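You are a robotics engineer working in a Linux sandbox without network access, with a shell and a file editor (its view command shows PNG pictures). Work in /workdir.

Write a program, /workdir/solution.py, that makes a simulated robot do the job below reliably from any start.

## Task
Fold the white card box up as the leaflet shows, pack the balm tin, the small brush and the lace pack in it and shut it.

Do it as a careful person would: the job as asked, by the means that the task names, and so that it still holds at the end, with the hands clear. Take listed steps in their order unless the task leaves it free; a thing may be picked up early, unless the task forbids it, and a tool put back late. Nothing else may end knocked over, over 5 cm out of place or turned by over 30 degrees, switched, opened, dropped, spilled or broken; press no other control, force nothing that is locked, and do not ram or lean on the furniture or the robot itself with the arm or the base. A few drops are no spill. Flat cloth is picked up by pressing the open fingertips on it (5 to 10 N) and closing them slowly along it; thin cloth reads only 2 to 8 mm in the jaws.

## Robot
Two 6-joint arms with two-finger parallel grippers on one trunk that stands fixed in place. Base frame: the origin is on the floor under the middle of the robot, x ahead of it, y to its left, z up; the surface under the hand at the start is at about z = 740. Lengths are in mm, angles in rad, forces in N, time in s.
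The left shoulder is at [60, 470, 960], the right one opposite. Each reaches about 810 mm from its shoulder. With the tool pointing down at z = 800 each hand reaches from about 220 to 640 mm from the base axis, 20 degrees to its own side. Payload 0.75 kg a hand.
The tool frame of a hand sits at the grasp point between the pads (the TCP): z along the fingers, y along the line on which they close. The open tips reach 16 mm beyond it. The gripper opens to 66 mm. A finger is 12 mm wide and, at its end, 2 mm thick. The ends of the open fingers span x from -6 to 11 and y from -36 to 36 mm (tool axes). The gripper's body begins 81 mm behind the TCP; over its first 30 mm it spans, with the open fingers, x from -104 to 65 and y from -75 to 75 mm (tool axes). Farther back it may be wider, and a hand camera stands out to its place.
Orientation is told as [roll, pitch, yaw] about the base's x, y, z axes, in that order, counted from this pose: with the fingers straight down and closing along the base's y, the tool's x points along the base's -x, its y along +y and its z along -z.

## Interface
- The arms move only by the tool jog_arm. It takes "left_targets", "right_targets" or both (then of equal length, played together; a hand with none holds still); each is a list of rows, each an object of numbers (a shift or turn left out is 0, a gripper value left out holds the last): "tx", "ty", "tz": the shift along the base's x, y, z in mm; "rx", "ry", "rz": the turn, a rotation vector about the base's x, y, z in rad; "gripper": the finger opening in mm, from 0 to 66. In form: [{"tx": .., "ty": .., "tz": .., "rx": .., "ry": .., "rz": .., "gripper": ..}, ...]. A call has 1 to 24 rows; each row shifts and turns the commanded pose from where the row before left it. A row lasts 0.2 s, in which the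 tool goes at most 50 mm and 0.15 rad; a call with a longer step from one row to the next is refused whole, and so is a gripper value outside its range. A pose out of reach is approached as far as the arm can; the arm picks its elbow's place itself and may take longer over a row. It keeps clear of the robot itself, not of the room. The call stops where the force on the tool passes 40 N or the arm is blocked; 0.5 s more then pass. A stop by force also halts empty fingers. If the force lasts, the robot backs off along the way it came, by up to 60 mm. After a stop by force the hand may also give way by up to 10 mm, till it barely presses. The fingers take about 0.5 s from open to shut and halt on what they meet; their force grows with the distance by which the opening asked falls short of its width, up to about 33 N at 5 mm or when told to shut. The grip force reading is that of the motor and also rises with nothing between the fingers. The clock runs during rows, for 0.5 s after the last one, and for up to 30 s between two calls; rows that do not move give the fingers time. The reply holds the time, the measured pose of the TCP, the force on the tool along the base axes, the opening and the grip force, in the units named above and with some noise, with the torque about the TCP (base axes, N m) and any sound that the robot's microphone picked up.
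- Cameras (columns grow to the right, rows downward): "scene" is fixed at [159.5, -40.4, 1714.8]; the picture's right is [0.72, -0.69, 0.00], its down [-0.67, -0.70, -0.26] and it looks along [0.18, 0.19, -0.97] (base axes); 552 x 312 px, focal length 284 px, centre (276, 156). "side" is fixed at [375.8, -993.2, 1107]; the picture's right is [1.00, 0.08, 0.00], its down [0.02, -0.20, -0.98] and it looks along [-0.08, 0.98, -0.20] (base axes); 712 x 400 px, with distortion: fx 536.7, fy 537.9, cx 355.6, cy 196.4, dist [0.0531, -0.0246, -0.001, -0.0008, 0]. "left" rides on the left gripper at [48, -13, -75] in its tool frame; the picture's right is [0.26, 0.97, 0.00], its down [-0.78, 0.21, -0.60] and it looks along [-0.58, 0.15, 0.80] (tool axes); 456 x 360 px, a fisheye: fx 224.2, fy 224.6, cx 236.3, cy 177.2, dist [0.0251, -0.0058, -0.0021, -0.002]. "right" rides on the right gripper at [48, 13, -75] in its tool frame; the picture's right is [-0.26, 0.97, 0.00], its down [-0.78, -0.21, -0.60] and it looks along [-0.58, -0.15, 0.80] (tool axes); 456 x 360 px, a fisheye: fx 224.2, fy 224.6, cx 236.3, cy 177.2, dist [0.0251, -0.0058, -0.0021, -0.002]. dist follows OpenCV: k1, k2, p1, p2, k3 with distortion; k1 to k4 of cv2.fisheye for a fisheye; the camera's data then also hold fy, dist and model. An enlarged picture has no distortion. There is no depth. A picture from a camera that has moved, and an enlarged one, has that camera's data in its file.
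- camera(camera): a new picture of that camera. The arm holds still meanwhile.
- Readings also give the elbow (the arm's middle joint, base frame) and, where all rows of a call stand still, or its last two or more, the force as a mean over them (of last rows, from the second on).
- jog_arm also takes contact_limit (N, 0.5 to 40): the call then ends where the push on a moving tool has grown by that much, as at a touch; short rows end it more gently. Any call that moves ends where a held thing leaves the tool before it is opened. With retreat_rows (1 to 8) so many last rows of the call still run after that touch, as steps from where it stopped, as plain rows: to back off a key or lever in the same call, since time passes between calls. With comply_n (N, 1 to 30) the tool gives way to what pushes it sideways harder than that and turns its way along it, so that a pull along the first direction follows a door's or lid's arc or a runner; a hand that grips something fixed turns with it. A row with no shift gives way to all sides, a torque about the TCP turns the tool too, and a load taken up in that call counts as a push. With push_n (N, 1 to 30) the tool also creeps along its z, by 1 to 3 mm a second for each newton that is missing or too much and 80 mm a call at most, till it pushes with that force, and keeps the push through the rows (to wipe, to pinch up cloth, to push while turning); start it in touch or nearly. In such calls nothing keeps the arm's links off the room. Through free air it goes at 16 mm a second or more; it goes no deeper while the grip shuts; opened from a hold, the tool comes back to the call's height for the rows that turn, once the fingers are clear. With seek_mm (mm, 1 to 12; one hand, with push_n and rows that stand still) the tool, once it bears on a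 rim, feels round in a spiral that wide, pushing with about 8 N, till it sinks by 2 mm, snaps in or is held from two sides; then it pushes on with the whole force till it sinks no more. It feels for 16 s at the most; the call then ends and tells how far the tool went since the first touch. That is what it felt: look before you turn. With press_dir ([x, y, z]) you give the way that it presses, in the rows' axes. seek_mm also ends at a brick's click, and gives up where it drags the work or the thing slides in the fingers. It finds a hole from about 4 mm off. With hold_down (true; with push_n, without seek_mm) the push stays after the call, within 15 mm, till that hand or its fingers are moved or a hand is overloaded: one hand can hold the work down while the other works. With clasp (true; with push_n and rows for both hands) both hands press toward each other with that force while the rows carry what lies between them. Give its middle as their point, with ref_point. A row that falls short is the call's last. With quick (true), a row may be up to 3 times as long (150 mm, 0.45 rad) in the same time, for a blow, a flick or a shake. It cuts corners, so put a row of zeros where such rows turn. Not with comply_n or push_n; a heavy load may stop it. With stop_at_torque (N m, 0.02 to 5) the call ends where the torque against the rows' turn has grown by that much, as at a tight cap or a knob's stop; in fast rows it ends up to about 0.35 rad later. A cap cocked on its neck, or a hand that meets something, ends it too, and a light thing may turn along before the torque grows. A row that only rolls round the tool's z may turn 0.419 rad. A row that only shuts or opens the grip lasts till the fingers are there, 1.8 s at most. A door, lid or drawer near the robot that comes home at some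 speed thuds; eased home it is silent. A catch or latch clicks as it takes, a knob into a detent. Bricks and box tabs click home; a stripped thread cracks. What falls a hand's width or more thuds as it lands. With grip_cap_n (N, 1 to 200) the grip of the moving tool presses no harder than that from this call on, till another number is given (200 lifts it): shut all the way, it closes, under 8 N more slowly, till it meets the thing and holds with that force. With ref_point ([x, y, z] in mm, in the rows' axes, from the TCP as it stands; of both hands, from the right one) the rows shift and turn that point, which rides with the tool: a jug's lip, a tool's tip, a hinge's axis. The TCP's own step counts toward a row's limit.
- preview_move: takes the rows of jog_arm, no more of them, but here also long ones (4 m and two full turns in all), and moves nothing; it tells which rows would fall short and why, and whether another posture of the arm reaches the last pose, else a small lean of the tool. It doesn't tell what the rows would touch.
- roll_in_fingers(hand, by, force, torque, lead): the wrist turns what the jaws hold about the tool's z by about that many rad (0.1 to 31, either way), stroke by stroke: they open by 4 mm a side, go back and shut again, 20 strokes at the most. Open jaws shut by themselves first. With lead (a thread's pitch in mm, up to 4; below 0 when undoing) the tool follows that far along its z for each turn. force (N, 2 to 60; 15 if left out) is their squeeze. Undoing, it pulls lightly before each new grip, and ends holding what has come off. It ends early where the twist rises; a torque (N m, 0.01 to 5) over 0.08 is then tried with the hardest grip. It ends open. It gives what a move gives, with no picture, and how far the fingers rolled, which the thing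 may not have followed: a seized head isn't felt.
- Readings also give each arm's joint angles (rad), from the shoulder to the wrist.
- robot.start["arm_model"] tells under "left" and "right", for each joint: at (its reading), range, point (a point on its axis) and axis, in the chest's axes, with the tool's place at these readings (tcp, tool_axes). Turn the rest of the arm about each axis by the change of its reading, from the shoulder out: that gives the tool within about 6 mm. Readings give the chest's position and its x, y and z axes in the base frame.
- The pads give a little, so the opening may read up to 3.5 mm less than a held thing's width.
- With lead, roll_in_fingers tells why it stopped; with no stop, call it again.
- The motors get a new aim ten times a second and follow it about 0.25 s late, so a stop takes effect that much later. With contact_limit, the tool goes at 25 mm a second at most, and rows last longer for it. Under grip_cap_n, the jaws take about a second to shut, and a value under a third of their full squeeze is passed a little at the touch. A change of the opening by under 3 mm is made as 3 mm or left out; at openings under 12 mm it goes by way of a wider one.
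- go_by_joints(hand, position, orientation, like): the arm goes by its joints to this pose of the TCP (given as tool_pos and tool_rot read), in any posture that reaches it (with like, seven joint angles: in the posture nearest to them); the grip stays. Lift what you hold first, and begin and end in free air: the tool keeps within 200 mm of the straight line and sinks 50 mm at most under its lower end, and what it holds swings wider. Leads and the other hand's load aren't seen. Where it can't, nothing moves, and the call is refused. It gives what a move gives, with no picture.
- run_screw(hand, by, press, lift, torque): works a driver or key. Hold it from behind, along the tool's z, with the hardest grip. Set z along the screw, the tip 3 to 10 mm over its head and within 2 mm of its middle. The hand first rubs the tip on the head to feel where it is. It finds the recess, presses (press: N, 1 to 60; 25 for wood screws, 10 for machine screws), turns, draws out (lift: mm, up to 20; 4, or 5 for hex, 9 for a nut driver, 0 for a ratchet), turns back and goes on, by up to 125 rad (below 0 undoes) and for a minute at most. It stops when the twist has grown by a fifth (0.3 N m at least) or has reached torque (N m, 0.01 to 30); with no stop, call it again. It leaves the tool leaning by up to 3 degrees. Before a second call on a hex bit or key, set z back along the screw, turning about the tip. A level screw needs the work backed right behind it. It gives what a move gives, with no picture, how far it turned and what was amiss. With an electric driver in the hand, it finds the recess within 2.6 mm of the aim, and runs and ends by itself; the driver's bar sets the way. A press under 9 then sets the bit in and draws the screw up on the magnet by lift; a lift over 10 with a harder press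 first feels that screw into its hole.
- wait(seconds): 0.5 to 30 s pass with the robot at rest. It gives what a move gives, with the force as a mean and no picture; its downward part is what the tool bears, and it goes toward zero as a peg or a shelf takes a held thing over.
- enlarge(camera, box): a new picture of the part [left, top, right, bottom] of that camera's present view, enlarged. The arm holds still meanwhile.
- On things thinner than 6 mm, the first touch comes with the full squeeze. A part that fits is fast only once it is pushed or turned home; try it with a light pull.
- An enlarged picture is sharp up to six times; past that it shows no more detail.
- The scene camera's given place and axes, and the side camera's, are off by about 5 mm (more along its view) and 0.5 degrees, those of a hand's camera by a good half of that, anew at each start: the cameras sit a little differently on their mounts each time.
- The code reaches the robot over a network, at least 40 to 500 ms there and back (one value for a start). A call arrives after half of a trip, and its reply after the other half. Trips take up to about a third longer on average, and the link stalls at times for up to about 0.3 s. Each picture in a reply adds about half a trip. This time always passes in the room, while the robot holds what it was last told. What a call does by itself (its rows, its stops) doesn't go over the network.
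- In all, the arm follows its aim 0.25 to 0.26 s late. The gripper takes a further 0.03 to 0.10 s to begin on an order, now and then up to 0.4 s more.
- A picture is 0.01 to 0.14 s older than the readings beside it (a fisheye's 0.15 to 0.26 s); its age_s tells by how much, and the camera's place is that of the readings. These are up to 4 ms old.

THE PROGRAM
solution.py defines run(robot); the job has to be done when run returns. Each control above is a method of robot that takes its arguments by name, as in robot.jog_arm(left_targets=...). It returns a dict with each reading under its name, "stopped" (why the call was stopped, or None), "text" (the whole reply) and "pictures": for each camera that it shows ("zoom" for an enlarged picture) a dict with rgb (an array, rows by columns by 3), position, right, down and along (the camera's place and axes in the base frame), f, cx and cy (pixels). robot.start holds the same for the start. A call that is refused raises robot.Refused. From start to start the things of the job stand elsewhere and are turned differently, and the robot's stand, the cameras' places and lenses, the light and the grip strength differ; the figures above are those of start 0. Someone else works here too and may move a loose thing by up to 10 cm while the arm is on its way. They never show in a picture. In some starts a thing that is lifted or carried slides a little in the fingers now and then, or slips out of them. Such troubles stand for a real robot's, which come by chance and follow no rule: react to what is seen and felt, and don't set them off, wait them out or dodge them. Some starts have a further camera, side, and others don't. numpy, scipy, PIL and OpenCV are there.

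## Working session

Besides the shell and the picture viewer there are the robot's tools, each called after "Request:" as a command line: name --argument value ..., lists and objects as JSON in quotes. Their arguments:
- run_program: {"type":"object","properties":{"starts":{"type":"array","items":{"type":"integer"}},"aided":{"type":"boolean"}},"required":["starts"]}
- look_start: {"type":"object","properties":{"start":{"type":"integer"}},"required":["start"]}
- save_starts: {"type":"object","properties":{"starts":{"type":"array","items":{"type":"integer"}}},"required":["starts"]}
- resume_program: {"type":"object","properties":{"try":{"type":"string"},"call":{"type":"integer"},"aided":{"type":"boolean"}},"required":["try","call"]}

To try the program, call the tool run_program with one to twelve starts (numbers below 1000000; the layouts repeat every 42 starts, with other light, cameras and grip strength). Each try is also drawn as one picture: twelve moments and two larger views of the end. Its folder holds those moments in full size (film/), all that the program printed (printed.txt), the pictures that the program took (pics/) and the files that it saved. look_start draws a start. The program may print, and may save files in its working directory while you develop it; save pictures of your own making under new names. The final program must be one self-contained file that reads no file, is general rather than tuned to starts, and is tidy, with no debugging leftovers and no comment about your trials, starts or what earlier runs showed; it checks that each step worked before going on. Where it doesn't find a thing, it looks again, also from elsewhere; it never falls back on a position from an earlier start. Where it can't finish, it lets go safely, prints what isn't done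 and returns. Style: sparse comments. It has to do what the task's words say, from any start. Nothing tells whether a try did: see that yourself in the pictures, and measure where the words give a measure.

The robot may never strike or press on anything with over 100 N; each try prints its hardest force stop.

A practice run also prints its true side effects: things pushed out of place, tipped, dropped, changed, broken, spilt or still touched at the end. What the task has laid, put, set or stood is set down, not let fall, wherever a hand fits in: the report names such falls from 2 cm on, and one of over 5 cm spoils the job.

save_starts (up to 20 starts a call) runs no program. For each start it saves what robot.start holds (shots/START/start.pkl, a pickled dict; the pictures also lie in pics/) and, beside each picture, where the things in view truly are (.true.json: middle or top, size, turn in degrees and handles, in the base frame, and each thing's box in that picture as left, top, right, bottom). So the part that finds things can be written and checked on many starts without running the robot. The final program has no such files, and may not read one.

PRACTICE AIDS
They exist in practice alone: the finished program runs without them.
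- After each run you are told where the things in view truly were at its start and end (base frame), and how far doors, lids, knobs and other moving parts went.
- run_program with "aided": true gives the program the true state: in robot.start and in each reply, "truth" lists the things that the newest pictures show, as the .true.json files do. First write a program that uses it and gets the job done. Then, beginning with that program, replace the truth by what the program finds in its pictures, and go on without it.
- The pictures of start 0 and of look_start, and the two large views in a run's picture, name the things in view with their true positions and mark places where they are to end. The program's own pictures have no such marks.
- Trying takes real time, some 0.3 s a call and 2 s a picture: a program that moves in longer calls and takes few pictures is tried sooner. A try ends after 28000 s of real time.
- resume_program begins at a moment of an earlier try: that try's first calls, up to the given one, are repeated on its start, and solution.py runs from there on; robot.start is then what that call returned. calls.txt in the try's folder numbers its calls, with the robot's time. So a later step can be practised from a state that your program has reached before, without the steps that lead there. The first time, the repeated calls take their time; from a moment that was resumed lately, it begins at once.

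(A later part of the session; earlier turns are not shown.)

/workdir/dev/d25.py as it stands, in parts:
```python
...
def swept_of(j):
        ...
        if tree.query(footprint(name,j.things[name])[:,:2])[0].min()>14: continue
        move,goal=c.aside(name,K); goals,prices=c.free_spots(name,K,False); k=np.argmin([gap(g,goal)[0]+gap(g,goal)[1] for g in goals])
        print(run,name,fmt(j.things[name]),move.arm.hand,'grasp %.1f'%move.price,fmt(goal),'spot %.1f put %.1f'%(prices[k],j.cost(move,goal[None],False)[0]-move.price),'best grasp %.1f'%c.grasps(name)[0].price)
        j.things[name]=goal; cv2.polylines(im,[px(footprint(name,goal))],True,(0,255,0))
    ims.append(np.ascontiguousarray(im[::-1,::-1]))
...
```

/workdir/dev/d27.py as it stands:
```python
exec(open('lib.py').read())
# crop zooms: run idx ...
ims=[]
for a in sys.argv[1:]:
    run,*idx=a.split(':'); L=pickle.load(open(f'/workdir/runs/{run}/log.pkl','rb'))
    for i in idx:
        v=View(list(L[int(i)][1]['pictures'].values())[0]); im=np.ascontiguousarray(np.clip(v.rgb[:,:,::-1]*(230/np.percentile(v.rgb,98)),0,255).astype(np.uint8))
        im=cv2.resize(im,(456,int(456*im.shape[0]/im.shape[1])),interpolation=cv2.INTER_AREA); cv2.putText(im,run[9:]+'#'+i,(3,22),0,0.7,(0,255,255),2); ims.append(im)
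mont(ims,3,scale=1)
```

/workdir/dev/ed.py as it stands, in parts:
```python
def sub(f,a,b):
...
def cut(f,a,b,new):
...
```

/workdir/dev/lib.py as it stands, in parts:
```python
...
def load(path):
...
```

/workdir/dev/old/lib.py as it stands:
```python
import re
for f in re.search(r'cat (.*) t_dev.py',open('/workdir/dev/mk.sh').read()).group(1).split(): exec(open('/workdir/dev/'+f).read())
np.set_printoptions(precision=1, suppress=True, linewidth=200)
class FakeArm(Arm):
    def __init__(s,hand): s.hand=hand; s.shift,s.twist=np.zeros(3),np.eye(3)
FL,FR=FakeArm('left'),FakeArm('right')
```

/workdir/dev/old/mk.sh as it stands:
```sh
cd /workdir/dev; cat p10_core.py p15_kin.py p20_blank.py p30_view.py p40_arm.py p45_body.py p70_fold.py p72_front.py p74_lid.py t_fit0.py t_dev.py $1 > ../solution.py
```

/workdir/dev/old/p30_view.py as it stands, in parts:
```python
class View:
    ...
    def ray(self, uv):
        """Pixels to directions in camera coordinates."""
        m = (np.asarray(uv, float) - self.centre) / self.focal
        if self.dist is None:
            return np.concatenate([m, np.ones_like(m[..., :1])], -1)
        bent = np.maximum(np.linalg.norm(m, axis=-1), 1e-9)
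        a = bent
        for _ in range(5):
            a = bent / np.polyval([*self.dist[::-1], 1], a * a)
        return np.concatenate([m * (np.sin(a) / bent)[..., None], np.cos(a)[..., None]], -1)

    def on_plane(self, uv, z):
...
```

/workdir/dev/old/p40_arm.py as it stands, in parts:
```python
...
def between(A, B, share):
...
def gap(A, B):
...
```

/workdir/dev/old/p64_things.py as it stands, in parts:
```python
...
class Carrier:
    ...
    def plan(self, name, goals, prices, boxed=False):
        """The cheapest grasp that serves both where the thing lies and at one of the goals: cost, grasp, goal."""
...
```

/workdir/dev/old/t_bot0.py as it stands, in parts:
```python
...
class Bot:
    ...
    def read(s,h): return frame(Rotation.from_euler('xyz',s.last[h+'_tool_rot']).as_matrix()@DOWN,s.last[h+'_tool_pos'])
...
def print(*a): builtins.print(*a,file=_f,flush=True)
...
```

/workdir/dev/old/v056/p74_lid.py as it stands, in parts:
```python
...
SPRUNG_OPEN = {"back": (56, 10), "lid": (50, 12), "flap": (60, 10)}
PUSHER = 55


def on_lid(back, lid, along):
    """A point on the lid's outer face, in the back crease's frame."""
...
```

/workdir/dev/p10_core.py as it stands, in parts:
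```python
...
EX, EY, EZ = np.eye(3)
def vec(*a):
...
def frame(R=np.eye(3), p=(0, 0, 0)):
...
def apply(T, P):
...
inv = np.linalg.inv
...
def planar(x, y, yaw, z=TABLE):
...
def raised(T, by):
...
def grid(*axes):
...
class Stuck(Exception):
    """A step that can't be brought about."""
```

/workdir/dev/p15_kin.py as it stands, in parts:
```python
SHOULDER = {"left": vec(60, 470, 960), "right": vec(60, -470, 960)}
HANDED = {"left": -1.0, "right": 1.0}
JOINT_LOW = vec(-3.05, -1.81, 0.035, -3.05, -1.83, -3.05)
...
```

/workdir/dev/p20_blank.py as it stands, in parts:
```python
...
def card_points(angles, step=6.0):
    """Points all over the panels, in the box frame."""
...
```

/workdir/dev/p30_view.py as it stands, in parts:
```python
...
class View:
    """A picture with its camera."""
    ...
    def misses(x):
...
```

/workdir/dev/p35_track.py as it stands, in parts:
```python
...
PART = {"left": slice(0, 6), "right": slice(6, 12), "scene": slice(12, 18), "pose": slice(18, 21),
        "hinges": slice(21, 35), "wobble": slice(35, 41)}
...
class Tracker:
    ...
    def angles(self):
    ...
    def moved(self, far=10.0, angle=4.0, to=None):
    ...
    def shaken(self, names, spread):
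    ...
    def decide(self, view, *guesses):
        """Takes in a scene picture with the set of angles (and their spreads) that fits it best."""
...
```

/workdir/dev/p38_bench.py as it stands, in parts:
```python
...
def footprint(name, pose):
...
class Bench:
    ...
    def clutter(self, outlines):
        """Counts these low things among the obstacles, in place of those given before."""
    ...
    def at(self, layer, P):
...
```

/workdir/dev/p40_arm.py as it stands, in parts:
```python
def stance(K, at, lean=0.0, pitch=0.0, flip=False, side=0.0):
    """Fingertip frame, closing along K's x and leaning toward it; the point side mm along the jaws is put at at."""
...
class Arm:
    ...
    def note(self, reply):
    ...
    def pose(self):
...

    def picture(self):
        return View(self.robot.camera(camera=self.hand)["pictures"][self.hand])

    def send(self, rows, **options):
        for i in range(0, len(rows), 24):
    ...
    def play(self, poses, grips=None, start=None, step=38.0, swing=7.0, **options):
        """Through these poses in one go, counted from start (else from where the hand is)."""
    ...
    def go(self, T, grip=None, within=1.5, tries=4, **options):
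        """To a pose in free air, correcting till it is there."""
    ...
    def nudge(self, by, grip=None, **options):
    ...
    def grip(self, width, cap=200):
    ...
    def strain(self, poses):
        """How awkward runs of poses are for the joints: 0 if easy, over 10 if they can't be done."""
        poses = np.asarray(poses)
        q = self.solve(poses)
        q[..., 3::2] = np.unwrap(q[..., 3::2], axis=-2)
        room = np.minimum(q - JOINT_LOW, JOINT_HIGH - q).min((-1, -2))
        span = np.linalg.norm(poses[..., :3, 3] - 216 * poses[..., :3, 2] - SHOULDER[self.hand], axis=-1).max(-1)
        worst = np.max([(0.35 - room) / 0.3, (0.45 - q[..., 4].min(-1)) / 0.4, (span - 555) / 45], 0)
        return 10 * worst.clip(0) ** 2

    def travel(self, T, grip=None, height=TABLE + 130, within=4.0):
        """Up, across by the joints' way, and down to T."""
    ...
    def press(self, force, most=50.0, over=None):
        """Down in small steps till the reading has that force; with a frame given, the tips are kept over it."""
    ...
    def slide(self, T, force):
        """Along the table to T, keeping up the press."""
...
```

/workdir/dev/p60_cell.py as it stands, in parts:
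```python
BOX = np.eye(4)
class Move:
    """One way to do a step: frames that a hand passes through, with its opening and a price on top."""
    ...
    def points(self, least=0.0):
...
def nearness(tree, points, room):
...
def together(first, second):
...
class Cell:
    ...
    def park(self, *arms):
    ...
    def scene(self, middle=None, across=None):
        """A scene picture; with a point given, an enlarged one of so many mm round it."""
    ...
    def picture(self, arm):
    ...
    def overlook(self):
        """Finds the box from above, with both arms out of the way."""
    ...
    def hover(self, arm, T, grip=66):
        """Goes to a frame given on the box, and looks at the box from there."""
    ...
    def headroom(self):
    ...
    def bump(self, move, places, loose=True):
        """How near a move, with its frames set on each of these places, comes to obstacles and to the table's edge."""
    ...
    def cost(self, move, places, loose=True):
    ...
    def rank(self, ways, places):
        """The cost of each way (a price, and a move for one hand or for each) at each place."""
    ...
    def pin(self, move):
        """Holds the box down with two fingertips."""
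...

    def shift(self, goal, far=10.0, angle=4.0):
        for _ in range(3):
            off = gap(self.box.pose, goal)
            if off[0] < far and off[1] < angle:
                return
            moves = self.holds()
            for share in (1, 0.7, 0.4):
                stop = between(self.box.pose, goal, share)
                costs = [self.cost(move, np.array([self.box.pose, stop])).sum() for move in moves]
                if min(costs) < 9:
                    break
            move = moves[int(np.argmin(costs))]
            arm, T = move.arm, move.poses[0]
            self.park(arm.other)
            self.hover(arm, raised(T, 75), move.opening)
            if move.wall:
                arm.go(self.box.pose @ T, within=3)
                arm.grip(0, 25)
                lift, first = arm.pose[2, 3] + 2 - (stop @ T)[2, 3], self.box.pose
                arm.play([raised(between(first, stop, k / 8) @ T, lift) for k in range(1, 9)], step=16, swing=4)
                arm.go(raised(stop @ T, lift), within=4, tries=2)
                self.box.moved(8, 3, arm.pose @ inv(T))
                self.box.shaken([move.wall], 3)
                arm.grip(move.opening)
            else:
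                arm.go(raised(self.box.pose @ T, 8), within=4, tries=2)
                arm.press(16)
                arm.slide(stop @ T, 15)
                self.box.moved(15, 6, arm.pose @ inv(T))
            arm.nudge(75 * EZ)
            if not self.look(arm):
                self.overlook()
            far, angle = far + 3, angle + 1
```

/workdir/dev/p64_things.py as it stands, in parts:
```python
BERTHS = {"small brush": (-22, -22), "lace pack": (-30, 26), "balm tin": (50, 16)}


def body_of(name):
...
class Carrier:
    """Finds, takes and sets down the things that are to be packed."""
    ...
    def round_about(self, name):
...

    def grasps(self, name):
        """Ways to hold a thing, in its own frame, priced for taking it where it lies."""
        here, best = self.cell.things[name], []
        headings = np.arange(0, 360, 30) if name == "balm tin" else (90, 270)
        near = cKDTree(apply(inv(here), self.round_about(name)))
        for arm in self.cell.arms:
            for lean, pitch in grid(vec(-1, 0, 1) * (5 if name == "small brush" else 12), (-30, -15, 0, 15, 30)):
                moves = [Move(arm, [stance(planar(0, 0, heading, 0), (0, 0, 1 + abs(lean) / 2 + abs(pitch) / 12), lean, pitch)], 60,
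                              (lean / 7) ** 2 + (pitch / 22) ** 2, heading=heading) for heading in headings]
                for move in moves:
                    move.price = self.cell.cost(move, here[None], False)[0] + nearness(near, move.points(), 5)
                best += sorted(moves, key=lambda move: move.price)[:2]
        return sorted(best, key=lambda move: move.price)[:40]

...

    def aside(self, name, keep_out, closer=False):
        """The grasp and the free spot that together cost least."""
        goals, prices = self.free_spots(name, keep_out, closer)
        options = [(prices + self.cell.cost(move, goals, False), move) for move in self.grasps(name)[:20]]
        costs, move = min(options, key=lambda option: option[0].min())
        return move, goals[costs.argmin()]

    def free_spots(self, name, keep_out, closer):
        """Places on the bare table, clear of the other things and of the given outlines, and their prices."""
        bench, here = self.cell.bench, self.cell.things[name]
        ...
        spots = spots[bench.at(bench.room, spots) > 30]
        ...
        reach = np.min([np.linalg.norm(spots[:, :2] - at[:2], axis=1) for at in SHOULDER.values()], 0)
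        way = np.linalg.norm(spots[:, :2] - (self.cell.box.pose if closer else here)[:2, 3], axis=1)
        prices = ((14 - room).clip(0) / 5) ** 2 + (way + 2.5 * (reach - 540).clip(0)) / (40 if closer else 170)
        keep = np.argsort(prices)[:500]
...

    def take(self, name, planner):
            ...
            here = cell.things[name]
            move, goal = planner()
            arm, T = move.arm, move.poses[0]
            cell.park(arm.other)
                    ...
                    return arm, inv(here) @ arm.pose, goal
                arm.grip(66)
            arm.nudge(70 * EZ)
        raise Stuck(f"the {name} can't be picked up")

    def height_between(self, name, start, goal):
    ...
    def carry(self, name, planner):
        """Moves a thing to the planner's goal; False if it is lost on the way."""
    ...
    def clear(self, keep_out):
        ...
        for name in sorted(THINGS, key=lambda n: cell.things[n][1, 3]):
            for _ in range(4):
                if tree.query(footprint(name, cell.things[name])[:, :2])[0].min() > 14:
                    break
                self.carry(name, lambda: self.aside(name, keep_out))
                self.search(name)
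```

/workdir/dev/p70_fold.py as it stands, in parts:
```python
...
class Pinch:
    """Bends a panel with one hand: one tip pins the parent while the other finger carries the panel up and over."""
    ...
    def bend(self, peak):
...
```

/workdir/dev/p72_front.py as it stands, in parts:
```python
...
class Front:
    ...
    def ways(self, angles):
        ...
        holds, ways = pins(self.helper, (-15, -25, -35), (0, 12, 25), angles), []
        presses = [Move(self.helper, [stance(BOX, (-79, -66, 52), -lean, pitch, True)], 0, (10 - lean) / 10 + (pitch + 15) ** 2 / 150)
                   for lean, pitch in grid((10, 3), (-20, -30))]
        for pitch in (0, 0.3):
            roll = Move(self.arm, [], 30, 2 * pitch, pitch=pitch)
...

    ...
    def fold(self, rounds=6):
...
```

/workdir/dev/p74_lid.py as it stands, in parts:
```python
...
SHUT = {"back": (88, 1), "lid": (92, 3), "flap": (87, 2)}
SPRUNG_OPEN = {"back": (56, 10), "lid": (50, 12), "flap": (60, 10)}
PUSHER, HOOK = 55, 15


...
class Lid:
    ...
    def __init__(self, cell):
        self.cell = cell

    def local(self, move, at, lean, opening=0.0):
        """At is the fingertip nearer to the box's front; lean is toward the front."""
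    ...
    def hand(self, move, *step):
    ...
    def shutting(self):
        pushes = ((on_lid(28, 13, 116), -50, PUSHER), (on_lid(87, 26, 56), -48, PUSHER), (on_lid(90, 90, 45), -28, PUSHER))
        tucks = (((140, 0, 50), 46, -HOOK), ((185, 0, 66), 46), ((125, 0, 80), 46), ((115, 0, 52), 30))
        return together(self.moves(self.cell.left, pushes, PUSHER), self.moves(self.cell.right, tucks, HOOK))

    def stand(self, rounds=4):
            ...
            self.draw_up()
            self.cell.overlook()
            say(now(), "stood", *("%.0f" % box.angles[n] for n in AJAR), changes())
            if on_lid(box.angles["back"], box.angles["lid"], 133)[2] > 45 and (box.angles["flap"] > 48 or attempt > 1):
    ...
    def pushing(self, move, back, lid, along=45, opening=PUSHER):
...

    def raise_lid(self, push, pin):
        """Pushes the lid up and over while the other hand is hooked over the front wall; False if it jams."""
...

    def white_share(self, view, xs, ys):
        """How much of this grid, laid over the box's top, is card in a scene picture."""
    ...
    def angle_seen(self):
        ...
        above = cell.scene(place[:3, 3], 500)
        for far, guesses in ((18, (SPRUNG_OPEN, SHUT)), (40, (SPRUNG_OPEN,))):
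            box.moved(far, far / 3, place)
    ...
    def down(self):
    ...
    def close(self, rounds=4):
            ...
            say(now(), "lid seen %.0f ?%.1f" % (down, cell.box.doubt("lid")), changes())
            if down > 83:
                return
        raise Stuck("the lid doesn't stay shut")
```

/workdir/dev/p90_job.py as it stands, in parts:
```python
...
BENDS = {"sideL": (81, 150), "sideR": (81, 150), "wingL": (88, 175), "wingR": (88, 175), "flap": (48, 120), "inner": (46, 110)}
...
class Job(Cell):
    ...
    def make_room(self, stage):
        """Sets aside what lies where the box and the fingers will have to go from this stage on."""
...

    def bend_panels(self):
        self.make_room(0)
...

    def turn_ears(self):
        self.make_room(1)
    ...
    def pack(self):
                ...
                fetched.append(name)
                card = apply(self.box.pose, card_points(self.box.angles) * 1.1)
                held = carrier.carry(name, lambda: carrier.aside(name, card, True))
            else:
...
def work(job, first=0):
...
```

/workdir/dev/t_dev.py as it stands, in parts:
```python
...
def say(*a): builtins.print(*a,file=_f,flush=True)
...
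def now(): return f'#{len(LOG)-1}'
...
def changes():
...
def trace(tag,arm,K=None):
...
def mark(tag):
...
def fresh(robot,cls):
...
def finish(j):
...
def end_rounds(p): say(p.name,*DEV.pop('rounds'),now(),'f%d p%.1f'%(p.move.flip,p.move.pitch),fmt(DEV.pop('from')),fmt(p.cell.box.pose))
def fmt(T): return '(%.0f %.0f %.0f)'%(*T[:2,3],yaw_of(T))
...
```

```bash
cd /workdir/dev; cp -r /workdir/dev /workdir/dev_057; cat > /tmp/ed1.py <<'EOF'
exec(open('/workdir/dev/ed.py').read())
# settle before hand pictures
sub('p40_arm.py','''    def picture(self):
        return View(''','''    def picture(self):
        """A picture lags behind the readings, so the arm comes to rest first."""
        self.note(self.robot.wait(seconds=0.5))
        return View(''')
sub('p40_arm.py','''        span = np.linalg.norm(poses[..., :3, 3] - 216 * poses[..., :3, 2] - SHOULDER[self.hand], axis=-1).max(-1)
        worst = np.max([(0.35 - room) / 0.3, (0.45 - q[..., 4].min(-1)) / 0.4, (span - 555) / 45], 0)
        return 10 * worst.clip(0) ** 2''','''        wrist = poses[..., :3, 3] - 216 * poses[..., :3, 2]
        span = np.linalg.norm(wrist - SHOULDER[self.hand], axis=-1).max(-1)
        trunk = np.linalg.norm((abs(wrist) - TRUNK).clip(0), axis=-1).min(-1)
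        worst = np.max([(0.35 - room) / 0.3, (0.45 - q[..., 4].min(-1)) / 0.4, (span - 555) / 45, (84 - trunk) / 14], 0)
        return 10 * worst.clip(0) ** 2 + 50 * (worst - 1).clip(0)''')
sub('p15_kin.py','''HANDED =''','''TRUNK = vec(165, 150, 920)
HANDED =''')
# ridge press
sub('p72_front.py','''        presses = [Move(self.helper, [stance(BOX, (-79, -66, 52), -lean, pitch, True)], 0, (10 - lean) / 10 + (pitch + 15) ** 2 / 150)
                   for lean, pitch in grid((10, 3), (-20, -30))]
''','''        presses = [Move(self.helper, [stance(BOX, at, -lean, pitch, True) for at in ((-79, -66, 52), (-88, -54, 14))], 0,
                        (10 - lean) / 10 + (pitch + 15) ** 2 / 150) for lean, pitch in grid((10, 3), (-20, -30))]
''')
# shift
sub('p60_cell.py','''            if move.wall:
                arm.go(self.box.pose @ T, within=3)
                arm.grip(0, 25)
                lift, first = arm.pose[2, 3] + 2 - (stop @ T)[2, 3], self.box.pose
                arm.play([raised(between(first, stop, k / 8) @ T, lift) for k in range(1, 9)], step=16, swing=4)
                arm.go(raised(stop @ T, lift), within=4, tries=2)
                self.box.moved(8, 3, arm.pose @ inv(T))
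                self.box.shaken([move.wall], 3)
                arm.grip(move.opening)
            else:
                arm.go(raised(self.box.pose @ T, 8), within=4, tries=2)
                arm.press(16)
                arm.slide(stop @ T, 15)
                self.box.moved(15, 6, arm.pose @ inv(T))
''','''            if move.wall:
                self.draw_by_wall(move, stop)
            else:
                arm.go(raised(self.box.pose @ T, 8), within=4, tries=2)
                arm.press(16)
                arm.slide(stop @ T, 15)
                self.box.moved(15, 6, arm.pose @ inv(T))
''')
sub('p60_cell.py','''    def shift(self, goal,''','''    def draw_by_wall(self, move, goal):
        arm, box, T = move.arm, self.box, move.poses[0]
        overhang = np.sign(T[0, 3]) * 49 * np.cos(np.radians(box.angles[move.wall]))
        arm.go(box.pose @ frame(p=(overhang, 0, 34)) @ T, within=3, tries=2)
        arm.go(box.pose @ T, within=3)
        arm.grip(0, 25)
        if arm.width > 0.8:
            lift, first = arm.pose[2, 3] + 2 - (goal @ T)[2, 3], box.pose
            arm.play([raised(between(first, goal, k / 8) @ T, lift) for k in range(1, 9)], step=16, swing=4)
            arm.go(raised(goal @ T, lift), within=4, tries=2)
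        box.moved(8, 3, arm.pose @ inv(T))
        box.shaken([move.wall], 3 if arm.width > 0.8 else 15)
        arm.grip(move.opening)

    def shift(self, goal,''')
# things
sub('p64_things.py','''BERTHS = {"small brush": (-22, -22), "lace pack": (-30, 26), "balm tin": (50, 16)}
''','''BERTHS = {"small brush": (-22, -22), "lace pack": (-30, 26), "balm tin": (50, 16)}
HANDOVER = vec(320, -40)
''')
sub('p64_things.py','''        self.cell = cell

    def spot''','''        self.cell, self.misses = cell, []

    def spot''')
cut('p64_things.py','''        headings = np.arange(0, 360, 30) if name''','''        return sorted(best, key''','''        round_one = name == "balm tin"
        headings, leans = (np.arange(0, 360, 30), (0, -12, 12)) if round_one else ((90, 270), (0, -6, 6, -13, 13, -20, 20))
        near = cKDTree(apply(inv(here), self.round_about(name)))
        for arm in self.cell.arms:
            for lean, pitch in grid(leans, (-30, -15, 0, 15, 30)):
                moves = [Move(arm, [stance(planar(0, 0, heading, 0), (0, 0, 1 + abs(lean) / 2 + abs(pitch) / 12), lean, pitch)], 60,
                              (lean / 7) ** 2 + (pitch / 22) ** 2, heading=heading) for heading in headings]
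                for move in moves:
                    missed = sum(hand is arm and far < 15 and angle < 12 for hand, T in self.misses
                                 for far, angle in [gap(T, here @ move.poses[0])])
                    move.price = self.cell.cost(move, here[None], False)[0] + nearness(near, move.points(), 5) + 4 * missed
                best += sorted(moves, key=lambda move: move.price)[:2]
''')
cut('p64_things.py','''    def aside(self''','''        """Places on the bare''','''    def aside(self, name, keep_out, toward=None):
        """The grasp and the free spot that together cost least, and that cost."""
        goals, prices = self.free_spots(name, keep_out, toward)
        options = [(prices + self.cell.cost(move, goals, False), move) for move in self.grasps(name)[:20]]
        costs, move = min(options, key=lambda option: option[0].min())
        return move, goals[costs.argmin()], costs.min()

    def closer(self, name, toward):
        box = self.cell.box
        return self.aside(name, apply(box.pose, card_points(box.angles) * 1.1), toward)

    def away(self, name, keep_out):
        """Out of the way at once, or first to where the other hand can take over."""
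        plans = [self.aside(name, keep_out)]
        if np.linalg.norm(self.cell.things[name][:2, 3] - HANDOVER) > 130:
            *plan, cost = self.closer(name, HANDOVER)
            plans.append((*plan, cost + 4))
        return min(plans, key=lambda plan: plan[2])

    def free_spots(self, name, keep_out, toward):
''')
sub('p64_things.py','''(self.cell.box.pose if closer else here)[:2, 3], axis=1)''','''(here[:2, 3] if toward is None else toward), axis=1)''')
sub('p64_things.py','''/ (40 if closer else 170)''','''/ (170 if toward is None else 40)''')
sub('p64_things.py','''            move, goal = planner()
''','''            move, goal = planner()[:2]
''')
sub('p64_things.py','''                arm.grip(66)
            arm.nudge(70 * EZ)
''','''                arm.grip(66)
            self.misses.append((arm, here @ T))
            arm.nudge(70 * EZ)
''')
sub('p64_things.py','''            for _ in range(4):
                if tree.query(footprint(name, cell.things[name])[:, :2])[0].min() > 14:
                    break
                self.carry(name, lambda: self.aside(name, keep_out))''','''            for _ in range(5):
                if tree.query(footprint(name, cell.things[name])[:, :2])[0].min() > 14:
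                    break
                self.carry(name, lambda: self.away(name, keep_out))''')
sub('p90_job.py','''                card = apply(self.box.pose, card_points(self.box.angles) * 1.1)
                held = carrier.carry(name, lambda: carrier.aside(name, card, True))''','''                held = carrier.carry(name, lambda: carrier.closer(name, self.box.pose[:2, 3]))''')
# bends checked
cut('p90_job.py','''    def bend_panels(self):''','''    def turn_ears''','''    def bend(self, names):
        todo = [Pinch(self, name) for name in names]
        while todo:
            if not any(self.box.angles[name] > 60 for name in ("sideL", "sideR")):
                todo[:2] = sorted(todo[:2], key=lambda pinch: self.rank(pinch.ways(), self.box.pose[None]).min())
            pinch = todo.pop(0)
            wanted, peak = BENDS[pinch.name]
            reached = pinch.fold(wanted, peak, [other.ways() for other in todo])
            end_rounds(pinch)
            if reached < wanted - 15:
                raise Stuck(f"the panel {pinch.name} doesn't stay up")
            mark(pinch.name)

    def bend_panels(self):
        self.make_room(0)
        mark("room")
        low = list(BENDS)
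        for _ in range(3):
            self.bend(low)
            self.box.shaken(BENDS, 5)
            self.overlook()
            low = [name for name, (wanted, _) in BENDS.items() if self.box.angles[name] < wanted - 16]
            say(now(), "bent", *("%.0f" % self.box.angles[n] for n in BENDS), low, changes())
            if not low:
                return
        raise Stuck(f"the panel {low[0]} doesn't stay up")

''')
# lid
sub('p74_lid.py','''PUSHER, HOOK = 55, 15
''','''PUSHER = 55
WALL_GRIP = ((139.8, 0, 21), 0, 0)
WALL_STOPS = (((144.5, 0, 21), 0, 22), ((144.5, 0, 26), 12, 22), ((144.5, 0, 33), 28, 21), ((144.5, 0, 41), 46, 16))
''')
sub('p74_lid.py','''        tucks = (((140, 0, 50), 46, -HOOK), ((185, 0, 66), 46), ((125, 0, 80), 46), ((115, 0, 52), 30))
        return together(self.moves(self.cell.left, pushes, PUSHER), self.moves(self.cell.right, tucks, HOOK))
''','''        tucks = self.moves(self.cell.right, (WALL_STOPS[-1], ((185, 0, 66), 46), ((125, 0, 80), 46), ((115, 0, 52), 30)), 15)
        ways = together(self.moves(self.cell.left, pushes, PUSHER), tucks)
        for move in tucks:
            move.poses = np.r_[move.poses, [self.local(move, *WALL_GRIP)]]
        return ways
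''')
cut('p74_lid.py','''    def raise_lid(self''','''    def white_share''','''    def push_along(self, push, path):
        """Path rows are the back wall's and the lid's angle, the fingertip's place along the lid, and the opening."""
        legs = np.linspace(path[:-1], path[1:], 4, axis=1)[:, 1:]
        free = all(push.arm.play([self.pushing(push, *step) for step in leg], leg[:, 3], step=14) for leg in legs)
        return free and push.arm.go(self.pushing(push, *path[-1]), within=2, tries=2)

    def raise_lid(self, push, pin):
        """Pushes the lid up and over. The other hand grips the front wall, then leans away and only backs it."""
        cell, box, arm = self.cell, self.cell.box, pin.arm
        cell.park(push.arm)
        cell.hover(arm, self.local(pin, (150, 0, 130), 10), 50)
        back, lid, out = box.angles["back"], box.angles["lid"], box.pose[:3, 1]
        stops = [self.hand(pin, *stop) for stop in WALL_STOPS]
        if lid < 30:
            path = [(back, lid, 116), (62, 16, 100), (78, 20, 76), (86, 23, 58), (89, 38, 45), (89, 47, 45), (89, 55, 45)]
            path = np.c_[np.maximum(path, (back, lid, 0)), [PUSHER] * len(path)]
            arm.go(raised(self.hand(pin, *WALL_GRIP), 42), 30, 2, 3)
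            arm.go(self.hand(pin, *WALL_GRIP), within=2, tries=3)
            arm.grip(0, 30)
        else:
            path = np.array([(back, lid, 28, 22), (88, lid + 3, 16, 22), (89, max(lid + 5, 55), 45, PUSHER)])
            arm.go(frame(p=25 * (EZ - out)) @ stops[-1], WALL_STOPS[-1][2], 4, 2)
            arm.go(stops[-1])
        trace("pinned", arm)
        start = self.pushing(push, *path[0])
        push.arm.travel(frame(p=60 * out + 30 * EZ) @ start, path[0, 3], cell.headroom() + 20)
        push.arm.go(frame(p=22 * out) @ start, within=3)
        free = True
        if lid < 30:
            free, path = self.push_along(push, path[:4]), path[3:]
            trace("upright", push.arm)
            arm.play(stops, [stop[2] for stop in WALL_STOPS], step=10)
            arm.go(stops[-1], within=2, tries=3)
            trace("rolled", arm)
        free = free and self.push_along(push, path)
        trace("pushed", push.arm)
        arm.play([frame(p=-by * out + up * EZ) @ stops[-1] for by, up in ((8, 8), (52, 20), (52, 90))], [None, None, 0])
        trace("unpinned", push.arm)
        return free

''')
cut('p74_lid.py','''        for far, guesses in ((18''','''        else:
            cell.overlook()''','''        for far, guesses in ((18, (SPRUNG_OPEN, SHUT)), (40, (SPRUNG_OPEN, SHUT)), (40, (SPRUNG_OPEN,))):
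            box.moved(far, far / 3, place)
            if box.decide(above, *guesses) and (
                    far > 18 if self.down() < 65 else self.white_share(above, np.arange(-74, 75, 4.0), np.arange(-52, 61, 4.0)) > 0.94):
                break
''')
sub('p74_lid.py','''            if down > 83:
                return
''','''            if down > 83:
                cell.park(*cell.arms)
                share = self.white_share(cell.scene(cell.box.pose[:3, 3], 420), np.arange(-70, 71, 4.0), (-86, -94))
                say(now(), "front strip %.2f" % share)
                if share > 0.8:
                    raise Stuck("the front wall has come open")
                return
''')
EOF
python3 /tmp/ed1.py; cat ed.py
cat > e2.py <<'EOF'
@guarded
def run(robot):
    j=fresh(robot,Job); DEV['cam']='scene'; DEV['show']=('squeezed','pinned','upright','rolled','unpinned','tucked','curled')
    work(j); finish(j)
EOF
sh mk.sh e2.py; sed -i 's/move,goal=c.aside(name,K); goals,prices=c.free_spots(name,K,False);/move,goal,tot=c.away(name,K); goals,prices=c.free_spots(name,K,None);/; s/^        j.things\[name\]=goal; cv2/        j.things[name]=goal\n        if tree.query(footprint(name,goal)[:,:2])[0].min()<=14: move,goal,tot=c.away(name,K); print("    then",move.arm.hand,fmt(goal),"%.1f"%tot); j.things[name]=goal\n        cv2/' d25.py; time python3 d25.py 057_start35 057_start6 057_start4 057_start14 056_start16 057_start11 057_start20
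```

```text
def sub(f,a,b):
    f='/workdir/dev/'+f; s=open(f).read(); assert a in s,(f,a[:60]); open(f,'w').write(s.replace(a,b))
def cut(f,a,b,new):
    f='/workdir/dev/'+f; s=open(f).read(); i=s.index(a); j=s.index(b,i+1) if b else len(s); open(f,'w').write(s[:i]+new+s[j:])
057_start35 lace pack (379 -131 66) right grasp 0.5 (541 -182 -120) spot 1.6 put 0.0 best grasp 0.0
057_start35 balm tin (310 -5 -8) right grasp 0.0 (577 -290 60) spot 2.4 put 0.7 best grasp 0.0
057_start35 small brush (556 94 60) left grasp 7.4 (325 -38 0) spot 3.4 put 0.0 best grasp 7.4
    then right (649 -380 30) 4.5
057_start6 balm tin (430 -14 -8) right grasp 1.9 (355 -254 -90) spot 4.0 put 0.0 best grasp 0.6
057_start6 small brush (550 61 10) left grasp 5.4 (355 -38 -90) spot 3.3 put 0.0 best grasp 5.4
    then left (661 106 -30) 43.0
057_start4 small brush (484 -11 80) right grasp 2.8 (571 -92 30) spot 2.2 put 0.5 best grasp 2.8
057_start4 lace pack (586 49 104) left grasp 8.9 (319 -56 60) spot 2.4 put 0.0 best grasp 8.9
    then right (301 -236 180) 2.1
057_start4 balm tin (328 61 -8) left grasp 1.9 (589 16 60) spot 4.1 put 16.5 best grasp 0.0
057_start14 lace pack (418 -74 86) right grasp 0.5 (550 -182 60) spot 1.4 put 0.0 best grasp 0.0
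057_start14 small brush (523 -17 144) left grasp 5.9 (280 -74 90) spot 4.8 put 0.0 best grasp 5.9
    then right (604 -236 -120) 4.6
057_start14 balm tin (331 25 -8) right grasp 1.9 (586 -74 -90) spot 3.7 put 2.3 best grasp 0.0
056_start16 small brush (316 -44 56) right grasp 2.5 (580 -146 -120) spot 2.7 put 1.0 best grasp 0.0
056_start16 lace pack (592 31 32) left grasp 52.3 (328 -38 -60) spot 10.0 put 0.0 best grasp 52.3
    then right (310 -290 0) 3.7
056_start16 balm tin (382 55 -8) right grasp 2.4 (580 -20 0) spot 4.1 put 8.1 best grasp 0.0
057_start11 small brush (406 -122 112) right grasp 1.2 (547 -218 0) spot 1.1 put 0.0 best grasp 0.0
057_start11 balm tin (301 -83 -8) right grasp 0.0 (259 -308 30) spot 1.5 put 0.1 best grasp 0.0
057_start20 small brush (328 -74 26) right grasp 0.5 (592 -236 0) spot 2.6 put 0.0 best grasp 0.0
057_start20 balm tin (295 13 -8) right grasp 0.5 (538 -128 -30) spot 2.4 put 0.2 best grasp 0.0
057_start20 lace pack (460 28 146) left grasp 1.0 (322 -38 120) spot 4.6 put 0.0 best grasp 1.0
    then right (628 -362 0) 3.7
real	1m16.496s
user	1m13.670s
sys	0m2.856s
```

```bash
cd /workdir/dev; cat > /tmp/ed2.py <<'EOF'
exec(open('/workdir/dev/ed.py').read())
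sub('p64_things.py','''        here, best = self.cell.things[name], []
''','''        here, ways = self.cell.things[name], []
''')
sub('p64_things.py','''        for arm in self.cell.arms:
            for lean, pitch in grid(leans''','''        for arm in self.cell.arms:
            best = []
            for lean, pitch in grid(leans''')
sub('p64_things.py','''        return sorted(best, key=lambda move: move.price)[:40]''','''            ways += sorted(best, key=lambda move: move.price)[:most]
        return ways''')
sub('p64_things.py','''def grasps(self, name):''','''def grasps(self, name, most=22):''')
sub('p64_things.py','''self.grasps(name)[:20]]''','''self.grasps(name, 12)]''')
EOF
python3 /tmp/ed2.py; sed -i "s/'best grasp %.1f'%c.grasps(name)\[0\].price/'tot %.1f'%tot/" d25.py; time python3 d25.py 057_start35 057_start6 057_start4 057_start14 056_start16 057_start20; sed -n 30,122p p38_bench.py
```

```text
057_start35 lace pack (379 -131 66) right grasp 0.5 (541 -182 -120) spot 1.6 put 0.0 tot 2.0
057_start35 balm tin (310 -5 -8) right grasp 0.0 (577 -290 60) spot 2.4 put 0.7 tot 3.2
057_start35 small brush (556 94 60) left grasp 7.4 (325 -38 0) spot 3.4 put 0.0 tot 11.5
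    then right (649 -380 30) 4.5
057_start6 balm tin (430 -14 -8) right grasp 1.9 (355 -254 -90) spot 4.0 put 0.0 tot 5.9
057_start6 small brush (550 61 10) left grasp 5.4 (355 -38 -90) spot 3.3 put 0.0 tot 10.3
    then left (661 106 -30) 34.9
057_start4 small brush (484 -11 80) right grasp 2.8 (571 -92 30) spot 2.2 put 0.5 tot 5.6
057_start4 lace pack (586 49 104) left grasp 8.9 (319 -56 60) spot 2.4 put 0.0 tot 13.3
    then right (301 -236 180) 2.1
057_start4 balm tin (328 61 -8) right grasp 3.4 (679 -236 -30) spot 5.5 put 12.7 tot 21.6
057_start14 lace pack (418 -74 86) right grasp 0.5 (550 -182 60) spot 1.4 put 0.0 tot 1.9
057_start14 small brush (523 -17 144) left grasp 5.9 (280 -74 90) spot 4.8 put 0.0 tot 11.3
    then right (604 -236 -120) 4.6
057_start14 balm tin (331 25 -8) right grasp 2.9 (226 -236 180) spot 2.7 put 1.0 tot 6.6
056_start16 small brush (316 -44 56) right grasp 2.5 (580 -146 -120) spot 2.7 put 1.0 tot 6.2
056_start16 lace pack (592 31 32) left grasp 52.3 (328 -38 -60) spot 10.0 put 0.0 tot 56.5
    then right (310 -290 0) 3.7
056_start16 balm tin (382 55 -8) right grasp 2.4 (580 -20 0) spot 4.1 put 8.1 tot 14.5
057_start20 small brush (328 -74 26) right grasp 0.5 (592 -236 0) spot 2.6 put 0.0 tot 3.1
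057_start20 balm tin (295 13 -8) right grasp 0.5 (538 -128 -30) spot 2.4 put 0.2 tot 3.0
057_start20 lace pack (460 28 146) left grasp 1.0 (322 -38 120) spot 4.6 put 0.0 tot 5.1
    then right (628 -362 0) 3.7
        uv = view.pixel(apply(inv(camera), np.dstack([self.xy, np.full(self.xy.shape[:2], TABLE)])))
        colour = sample(view.colour, uv)
        self.known = view.inside(uv, 1) & (sample(view.fingers(), uv) == 0)
        self.grey = colour.mean(-1)
        self.hue = np.log(colour + 6) @ np.array([[-1, -0.5], [0, 1], [1, -0.5]])

    def mask(self, polygons, grow=0.0):
        """The cells that these solids hide."""
        out = np.zeros(self.known.shape, np.uint8)
        for P in polygons:
            flat = self.eye[:2] + (P[:, :2] - self.eye[:2]) * (self.eye[2] - TABLE) / (self.eye[2] - P[:, 2:]).clip(5)
            cv2.fillConvexPoly(out, cv2.convexHull(np.round((flat - self.low)[:, ::-1] / self.cell * 16).astype(np.int32)), 1, shift=4)
        return cv2.dilate(out, disc(grow / self.cell)) > 0

    def on_table(self, ground):
        """Takes the wood's colour from the given cells; notes what speaks for each thing within and against it around."""
        cool, green = np.moveaxis(self.hue - np.median(self.hue[ground & self.known], 0), -1, 0)
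        level = cv2.morphologyEx(cv2.blur(self.grey, (3, 3)), cv2.MORPH_CLOSE, disc(26 / self.cell))
        dark, blue = ramp(self.grey / (level + 1), 0.82, 0.52), ramp(cool, 0.47, 0.57) * (green < 0.04)
        tinted = ramp(np.hypot(np.where(cool > 0, cool, cool / 2), green), 0.13, 0.27)
        self.green, self.busy = ramp(green, 0.1, 0.2) * (cool > 0.2), np.maximum(tinted, dark)
        self.cues = {"lace pack": (blue, tinted), "balm tin": (self.busy * (1 - blue), self.busy),
                     "small brush": (np.maximum(dark * (1 - blue) * (1 - self.green), ramp(cool, -0.13, -0.23)), self.busy)}

    def on_card(self, ground):
        """The same inside the box, where shade tells nothing."""
        cool, green = np.moveaxis(cv2.blur(self.hue, (3, 3)) - np.median(self.hue[ground & self.known], 0), -1, 0)
        rim = ramp(self.grey / (cv2.morphologyEx(self.grey, cv2.MORPH_OPEN, disc(4 / self.cell)) + 1), 1.15, 1.3)
        blue, warm = ramp(cool, 0.22, 0.36), ramp(cool, -0.14, -0.26)
        tin = np.maximum(ramp(cv2.blur(green, (5, 5)), 0.03, 0.07), rim) * (1 - blue) * (1 - warm)
        self.cues = {"lace pack": (blue, blue), "small brush": (warm, warm), "balm tin": (tin, tin)}

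    def solid(self, name, pose):
        length, width, bottom, top = THINGS[name][1]
        return apply(pose, [(*p, z) for p in outline_of(name, length, width) for z in (bottom, top)])

    def match(self, name, near, yaws, reach):
        """The best place for a thing's outline within reach of a point, and how well it fits there (up to 1)."""
        fill, round_it = self.cues[name]
        fill = cv2.morphologyEx(fill.astype(np.float32), cv2.MORPH_CLOSE, disc(3.5 / self.cell))
        fill, round_it = np.where(self.known, fill, 0.4), np.where(self.known, round_it, 0.15)
        i, j = np.round((near[:2] - self.low) / self.cell).astype(int)
        half, best = int(75 / self.cell), (-np.inf,)
        for yaw in yaws[:1] if name == "balm tin" else yaws:
            shape = [self.solid(name, planar(*self.xy[i, j], yaw))]
            inner, outer = (np.pad(self.mask(shape, grow), half)[i:i + 2 * half + 1, j:j + 2 * half + 1] for grow in (0, 7))
            ring = outer & ~inner
            score = cv2.filter2D(fill, -1, inner / inner.sum()) - cv2.filter2D(round_it, -1, ring / ring.sum())
            score[np.linalg.norm(self.xy - near[:2], axis=-1) > reach] = -1
            best = max(best, (score.max(), *self.xy[np.unravel_index(score.argmax(), score.shape)], yaw))
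        return planar(*best[1:]), best[0]

    def find(self, name, near, reach):
        pose, _ = self.match(name, near, np.arange(0, 180, 10.0), reach)
        return self.match(name, pose[:3, 3], yaw_of(pose) + np.arange(-8, 8.1, 2), 12)


class Bench:
    """Where the table is bare, and how high the things on and round it may stand."""

    def __init__(self, patch, movable):
        self.low, self.cell = patch.low, patch.cell
        bare = ((patch.busy < 0.6) & patch.known | movable).astype(np.uint8)
        bare = cv2.morphologyEx(cv2.morphologyEx(bare, cv2.MORPH_CLOSE, disc(1)), cv2.MORPH_OPEN, disc(2))
        parts = cv2.connectedComponents(bare)[1]
        bare = parts == np.bincount(parts[movable & (parts > 0)]).argmax()
        x, y = patch.xy[..., 0], patch.xy[..., 1]
        middle = abs(y[0] - 150) < 350
        self.front = np.median(x[bare.argmax(0), 0][middle])
        self.end = np.percentile(y[0, -1 - bare[:, ::-1].argmax(1)][bare.any(1)], 90)
        bare = np.where(x < self.front + 20, (x > 190) & (y < self.end), bare)
        inward, outward = (cv2.distanceTransform(m.astype(np.uint8), cv2.DIST_L2, 5) for m in (bare, ~bare))
        self.room = (inward - outward) * self.cell
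        flat = bare | (cv2.blur(patch.green, (9, 9)) > 0.3)
        girth = cv2.dilate(cv2.distanceTransform((~flat).astype(np.uint8), cv2.DIST_L2, 5), disc(24 / self.cell)) * self.cell
        height = np.where(flat, 0, np.where(girth < 30, 60, 45 + 1.3 * girth))
        height = np.where(x < 195, 100 * (x < 175), np.where(y > self.end + 10, 900, height.clip(0, 280)))
        self.height = cv2.blur(cv2.dilate(height.astype(np.float32), disc(14 / self.cell)), (3, 3))
        self.fixed = self.room, self.height

    def clutter(self, outlines):
        """Counts these low things among the obstacles, in place of those given before."""
        free = np.ones(self.room.shape, np.uint8)
        for P in outlines:
            cv2.fillConvexPoly(free, np.round((P[:, :2] - self.low)[:, ::-1] / self.cell).astype(np.int32), 0)
        far = cv2.distanceTransform(free, cv2.DIST_L2, 5).clip(0, 999) * self.cell
        self.room, self.height = np.minimum(self.fixed[0], far), np.maximum(self.fixed[1], 22 * (far < 10))

    def at(self, layer, P):
        ij = np.round((P[..., :2] - self.low) / self.cell).astype(int)
        return layer[ij[..., 0].clip(0, layer.shape[0] - 1), ij[..., 1].clip(0, layer.shape[1] - 1)]


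real	1m7.085s
user	1m4.824s
sys	0m2.400s
```

View /tmp/m.png

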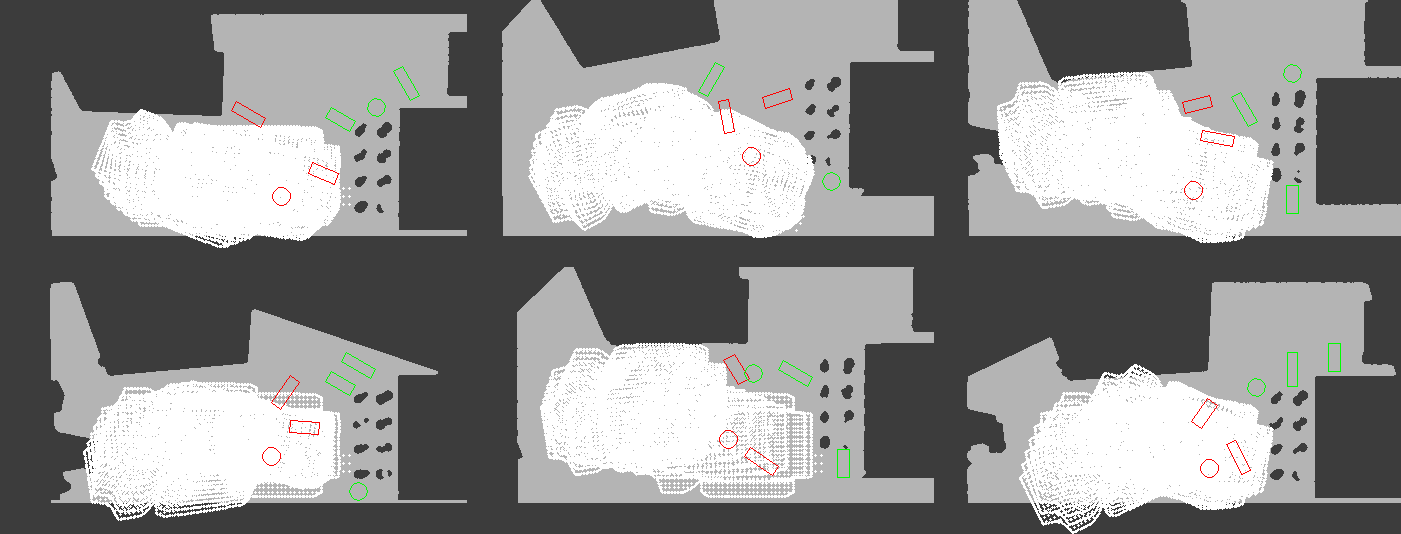

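```bash
cd /workdir/dev; cat > d31.py <<'EOF'
exec(open('d25.py').read().split('ims=[]')[0])
j=load('057_start6/mark_cal.pkl')['job']
for a in j.arms: a.offsets=j.box.x[PART[a.hand]]
K=swept_of(j); j.bench.clutter([]); c=Carrier(j); print(j.bench.front)
j.things['balm tin']=planar(355,-254,-90); j.things['small brush']=planar(355,-38,-90)
name='small brush'; goals,prices=c.free_spots(name,K,None)
print(prices.min(),prices.max(),(goals[:,1,3]<-200).sum())
for m in c.grasps(name,4):
    st=m.arm.strain(goals[:,None]@m.poses); b=j.bump(m,goals,False); t=prices+st+b
    sel=np.where(goals[:,1,3]<-200)[0]; k=sel[t[sel].argmin()]
    print(m.arm.hand,'%.1f'%m.price,fmt(goals[k]),'%.1f %.1f %.1f'%(prices[k],st[k],b[k]))
for y in range(-240,-561,-40): print(y,[int(j.bench.at(j.bench.fixed[1],vec(x,y))) for x in range(160,420,20)])
EOF
python3 d31.py; python3 d27.py 057_start6:7; ls ../runs/057_start6/pics | head -3
```

```text
292.0
4.381051036031046 12.052546760586775 0
000_left.json
000_left.png
000_right.jsonTraceback (most recent call last):
  File "/workdir/dev/d31.py", line 10, in <module>
    sel=np.where(goals[:,1,3]<-200)[0]; k=sel[t[sel].argmin()]
                                              ~~~~~~~~~~~~~^^
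ValueError: attempt to get argmin of an empty sequence
```

```bash
cd /workdir/runs; nproc; ls -d */mark_cal.pkl | sed 's#/mark_cal.pkl##' | awk -F_start '{a[$2]=$0} END{for(k in a) printf "%s ", a[k]}'
```

```text
2
056_start0 056_start1 057_start2 057_start3 057_start4 057_start5 057_start6 057_start7 056_start8 056_start9 057_start10 057_start11 048_start12 057_start13 057_start14 046_start15 056_start16 046_start17 046_start18 046_start19 057_start20 055_start21 056_start28 057_start35 
```

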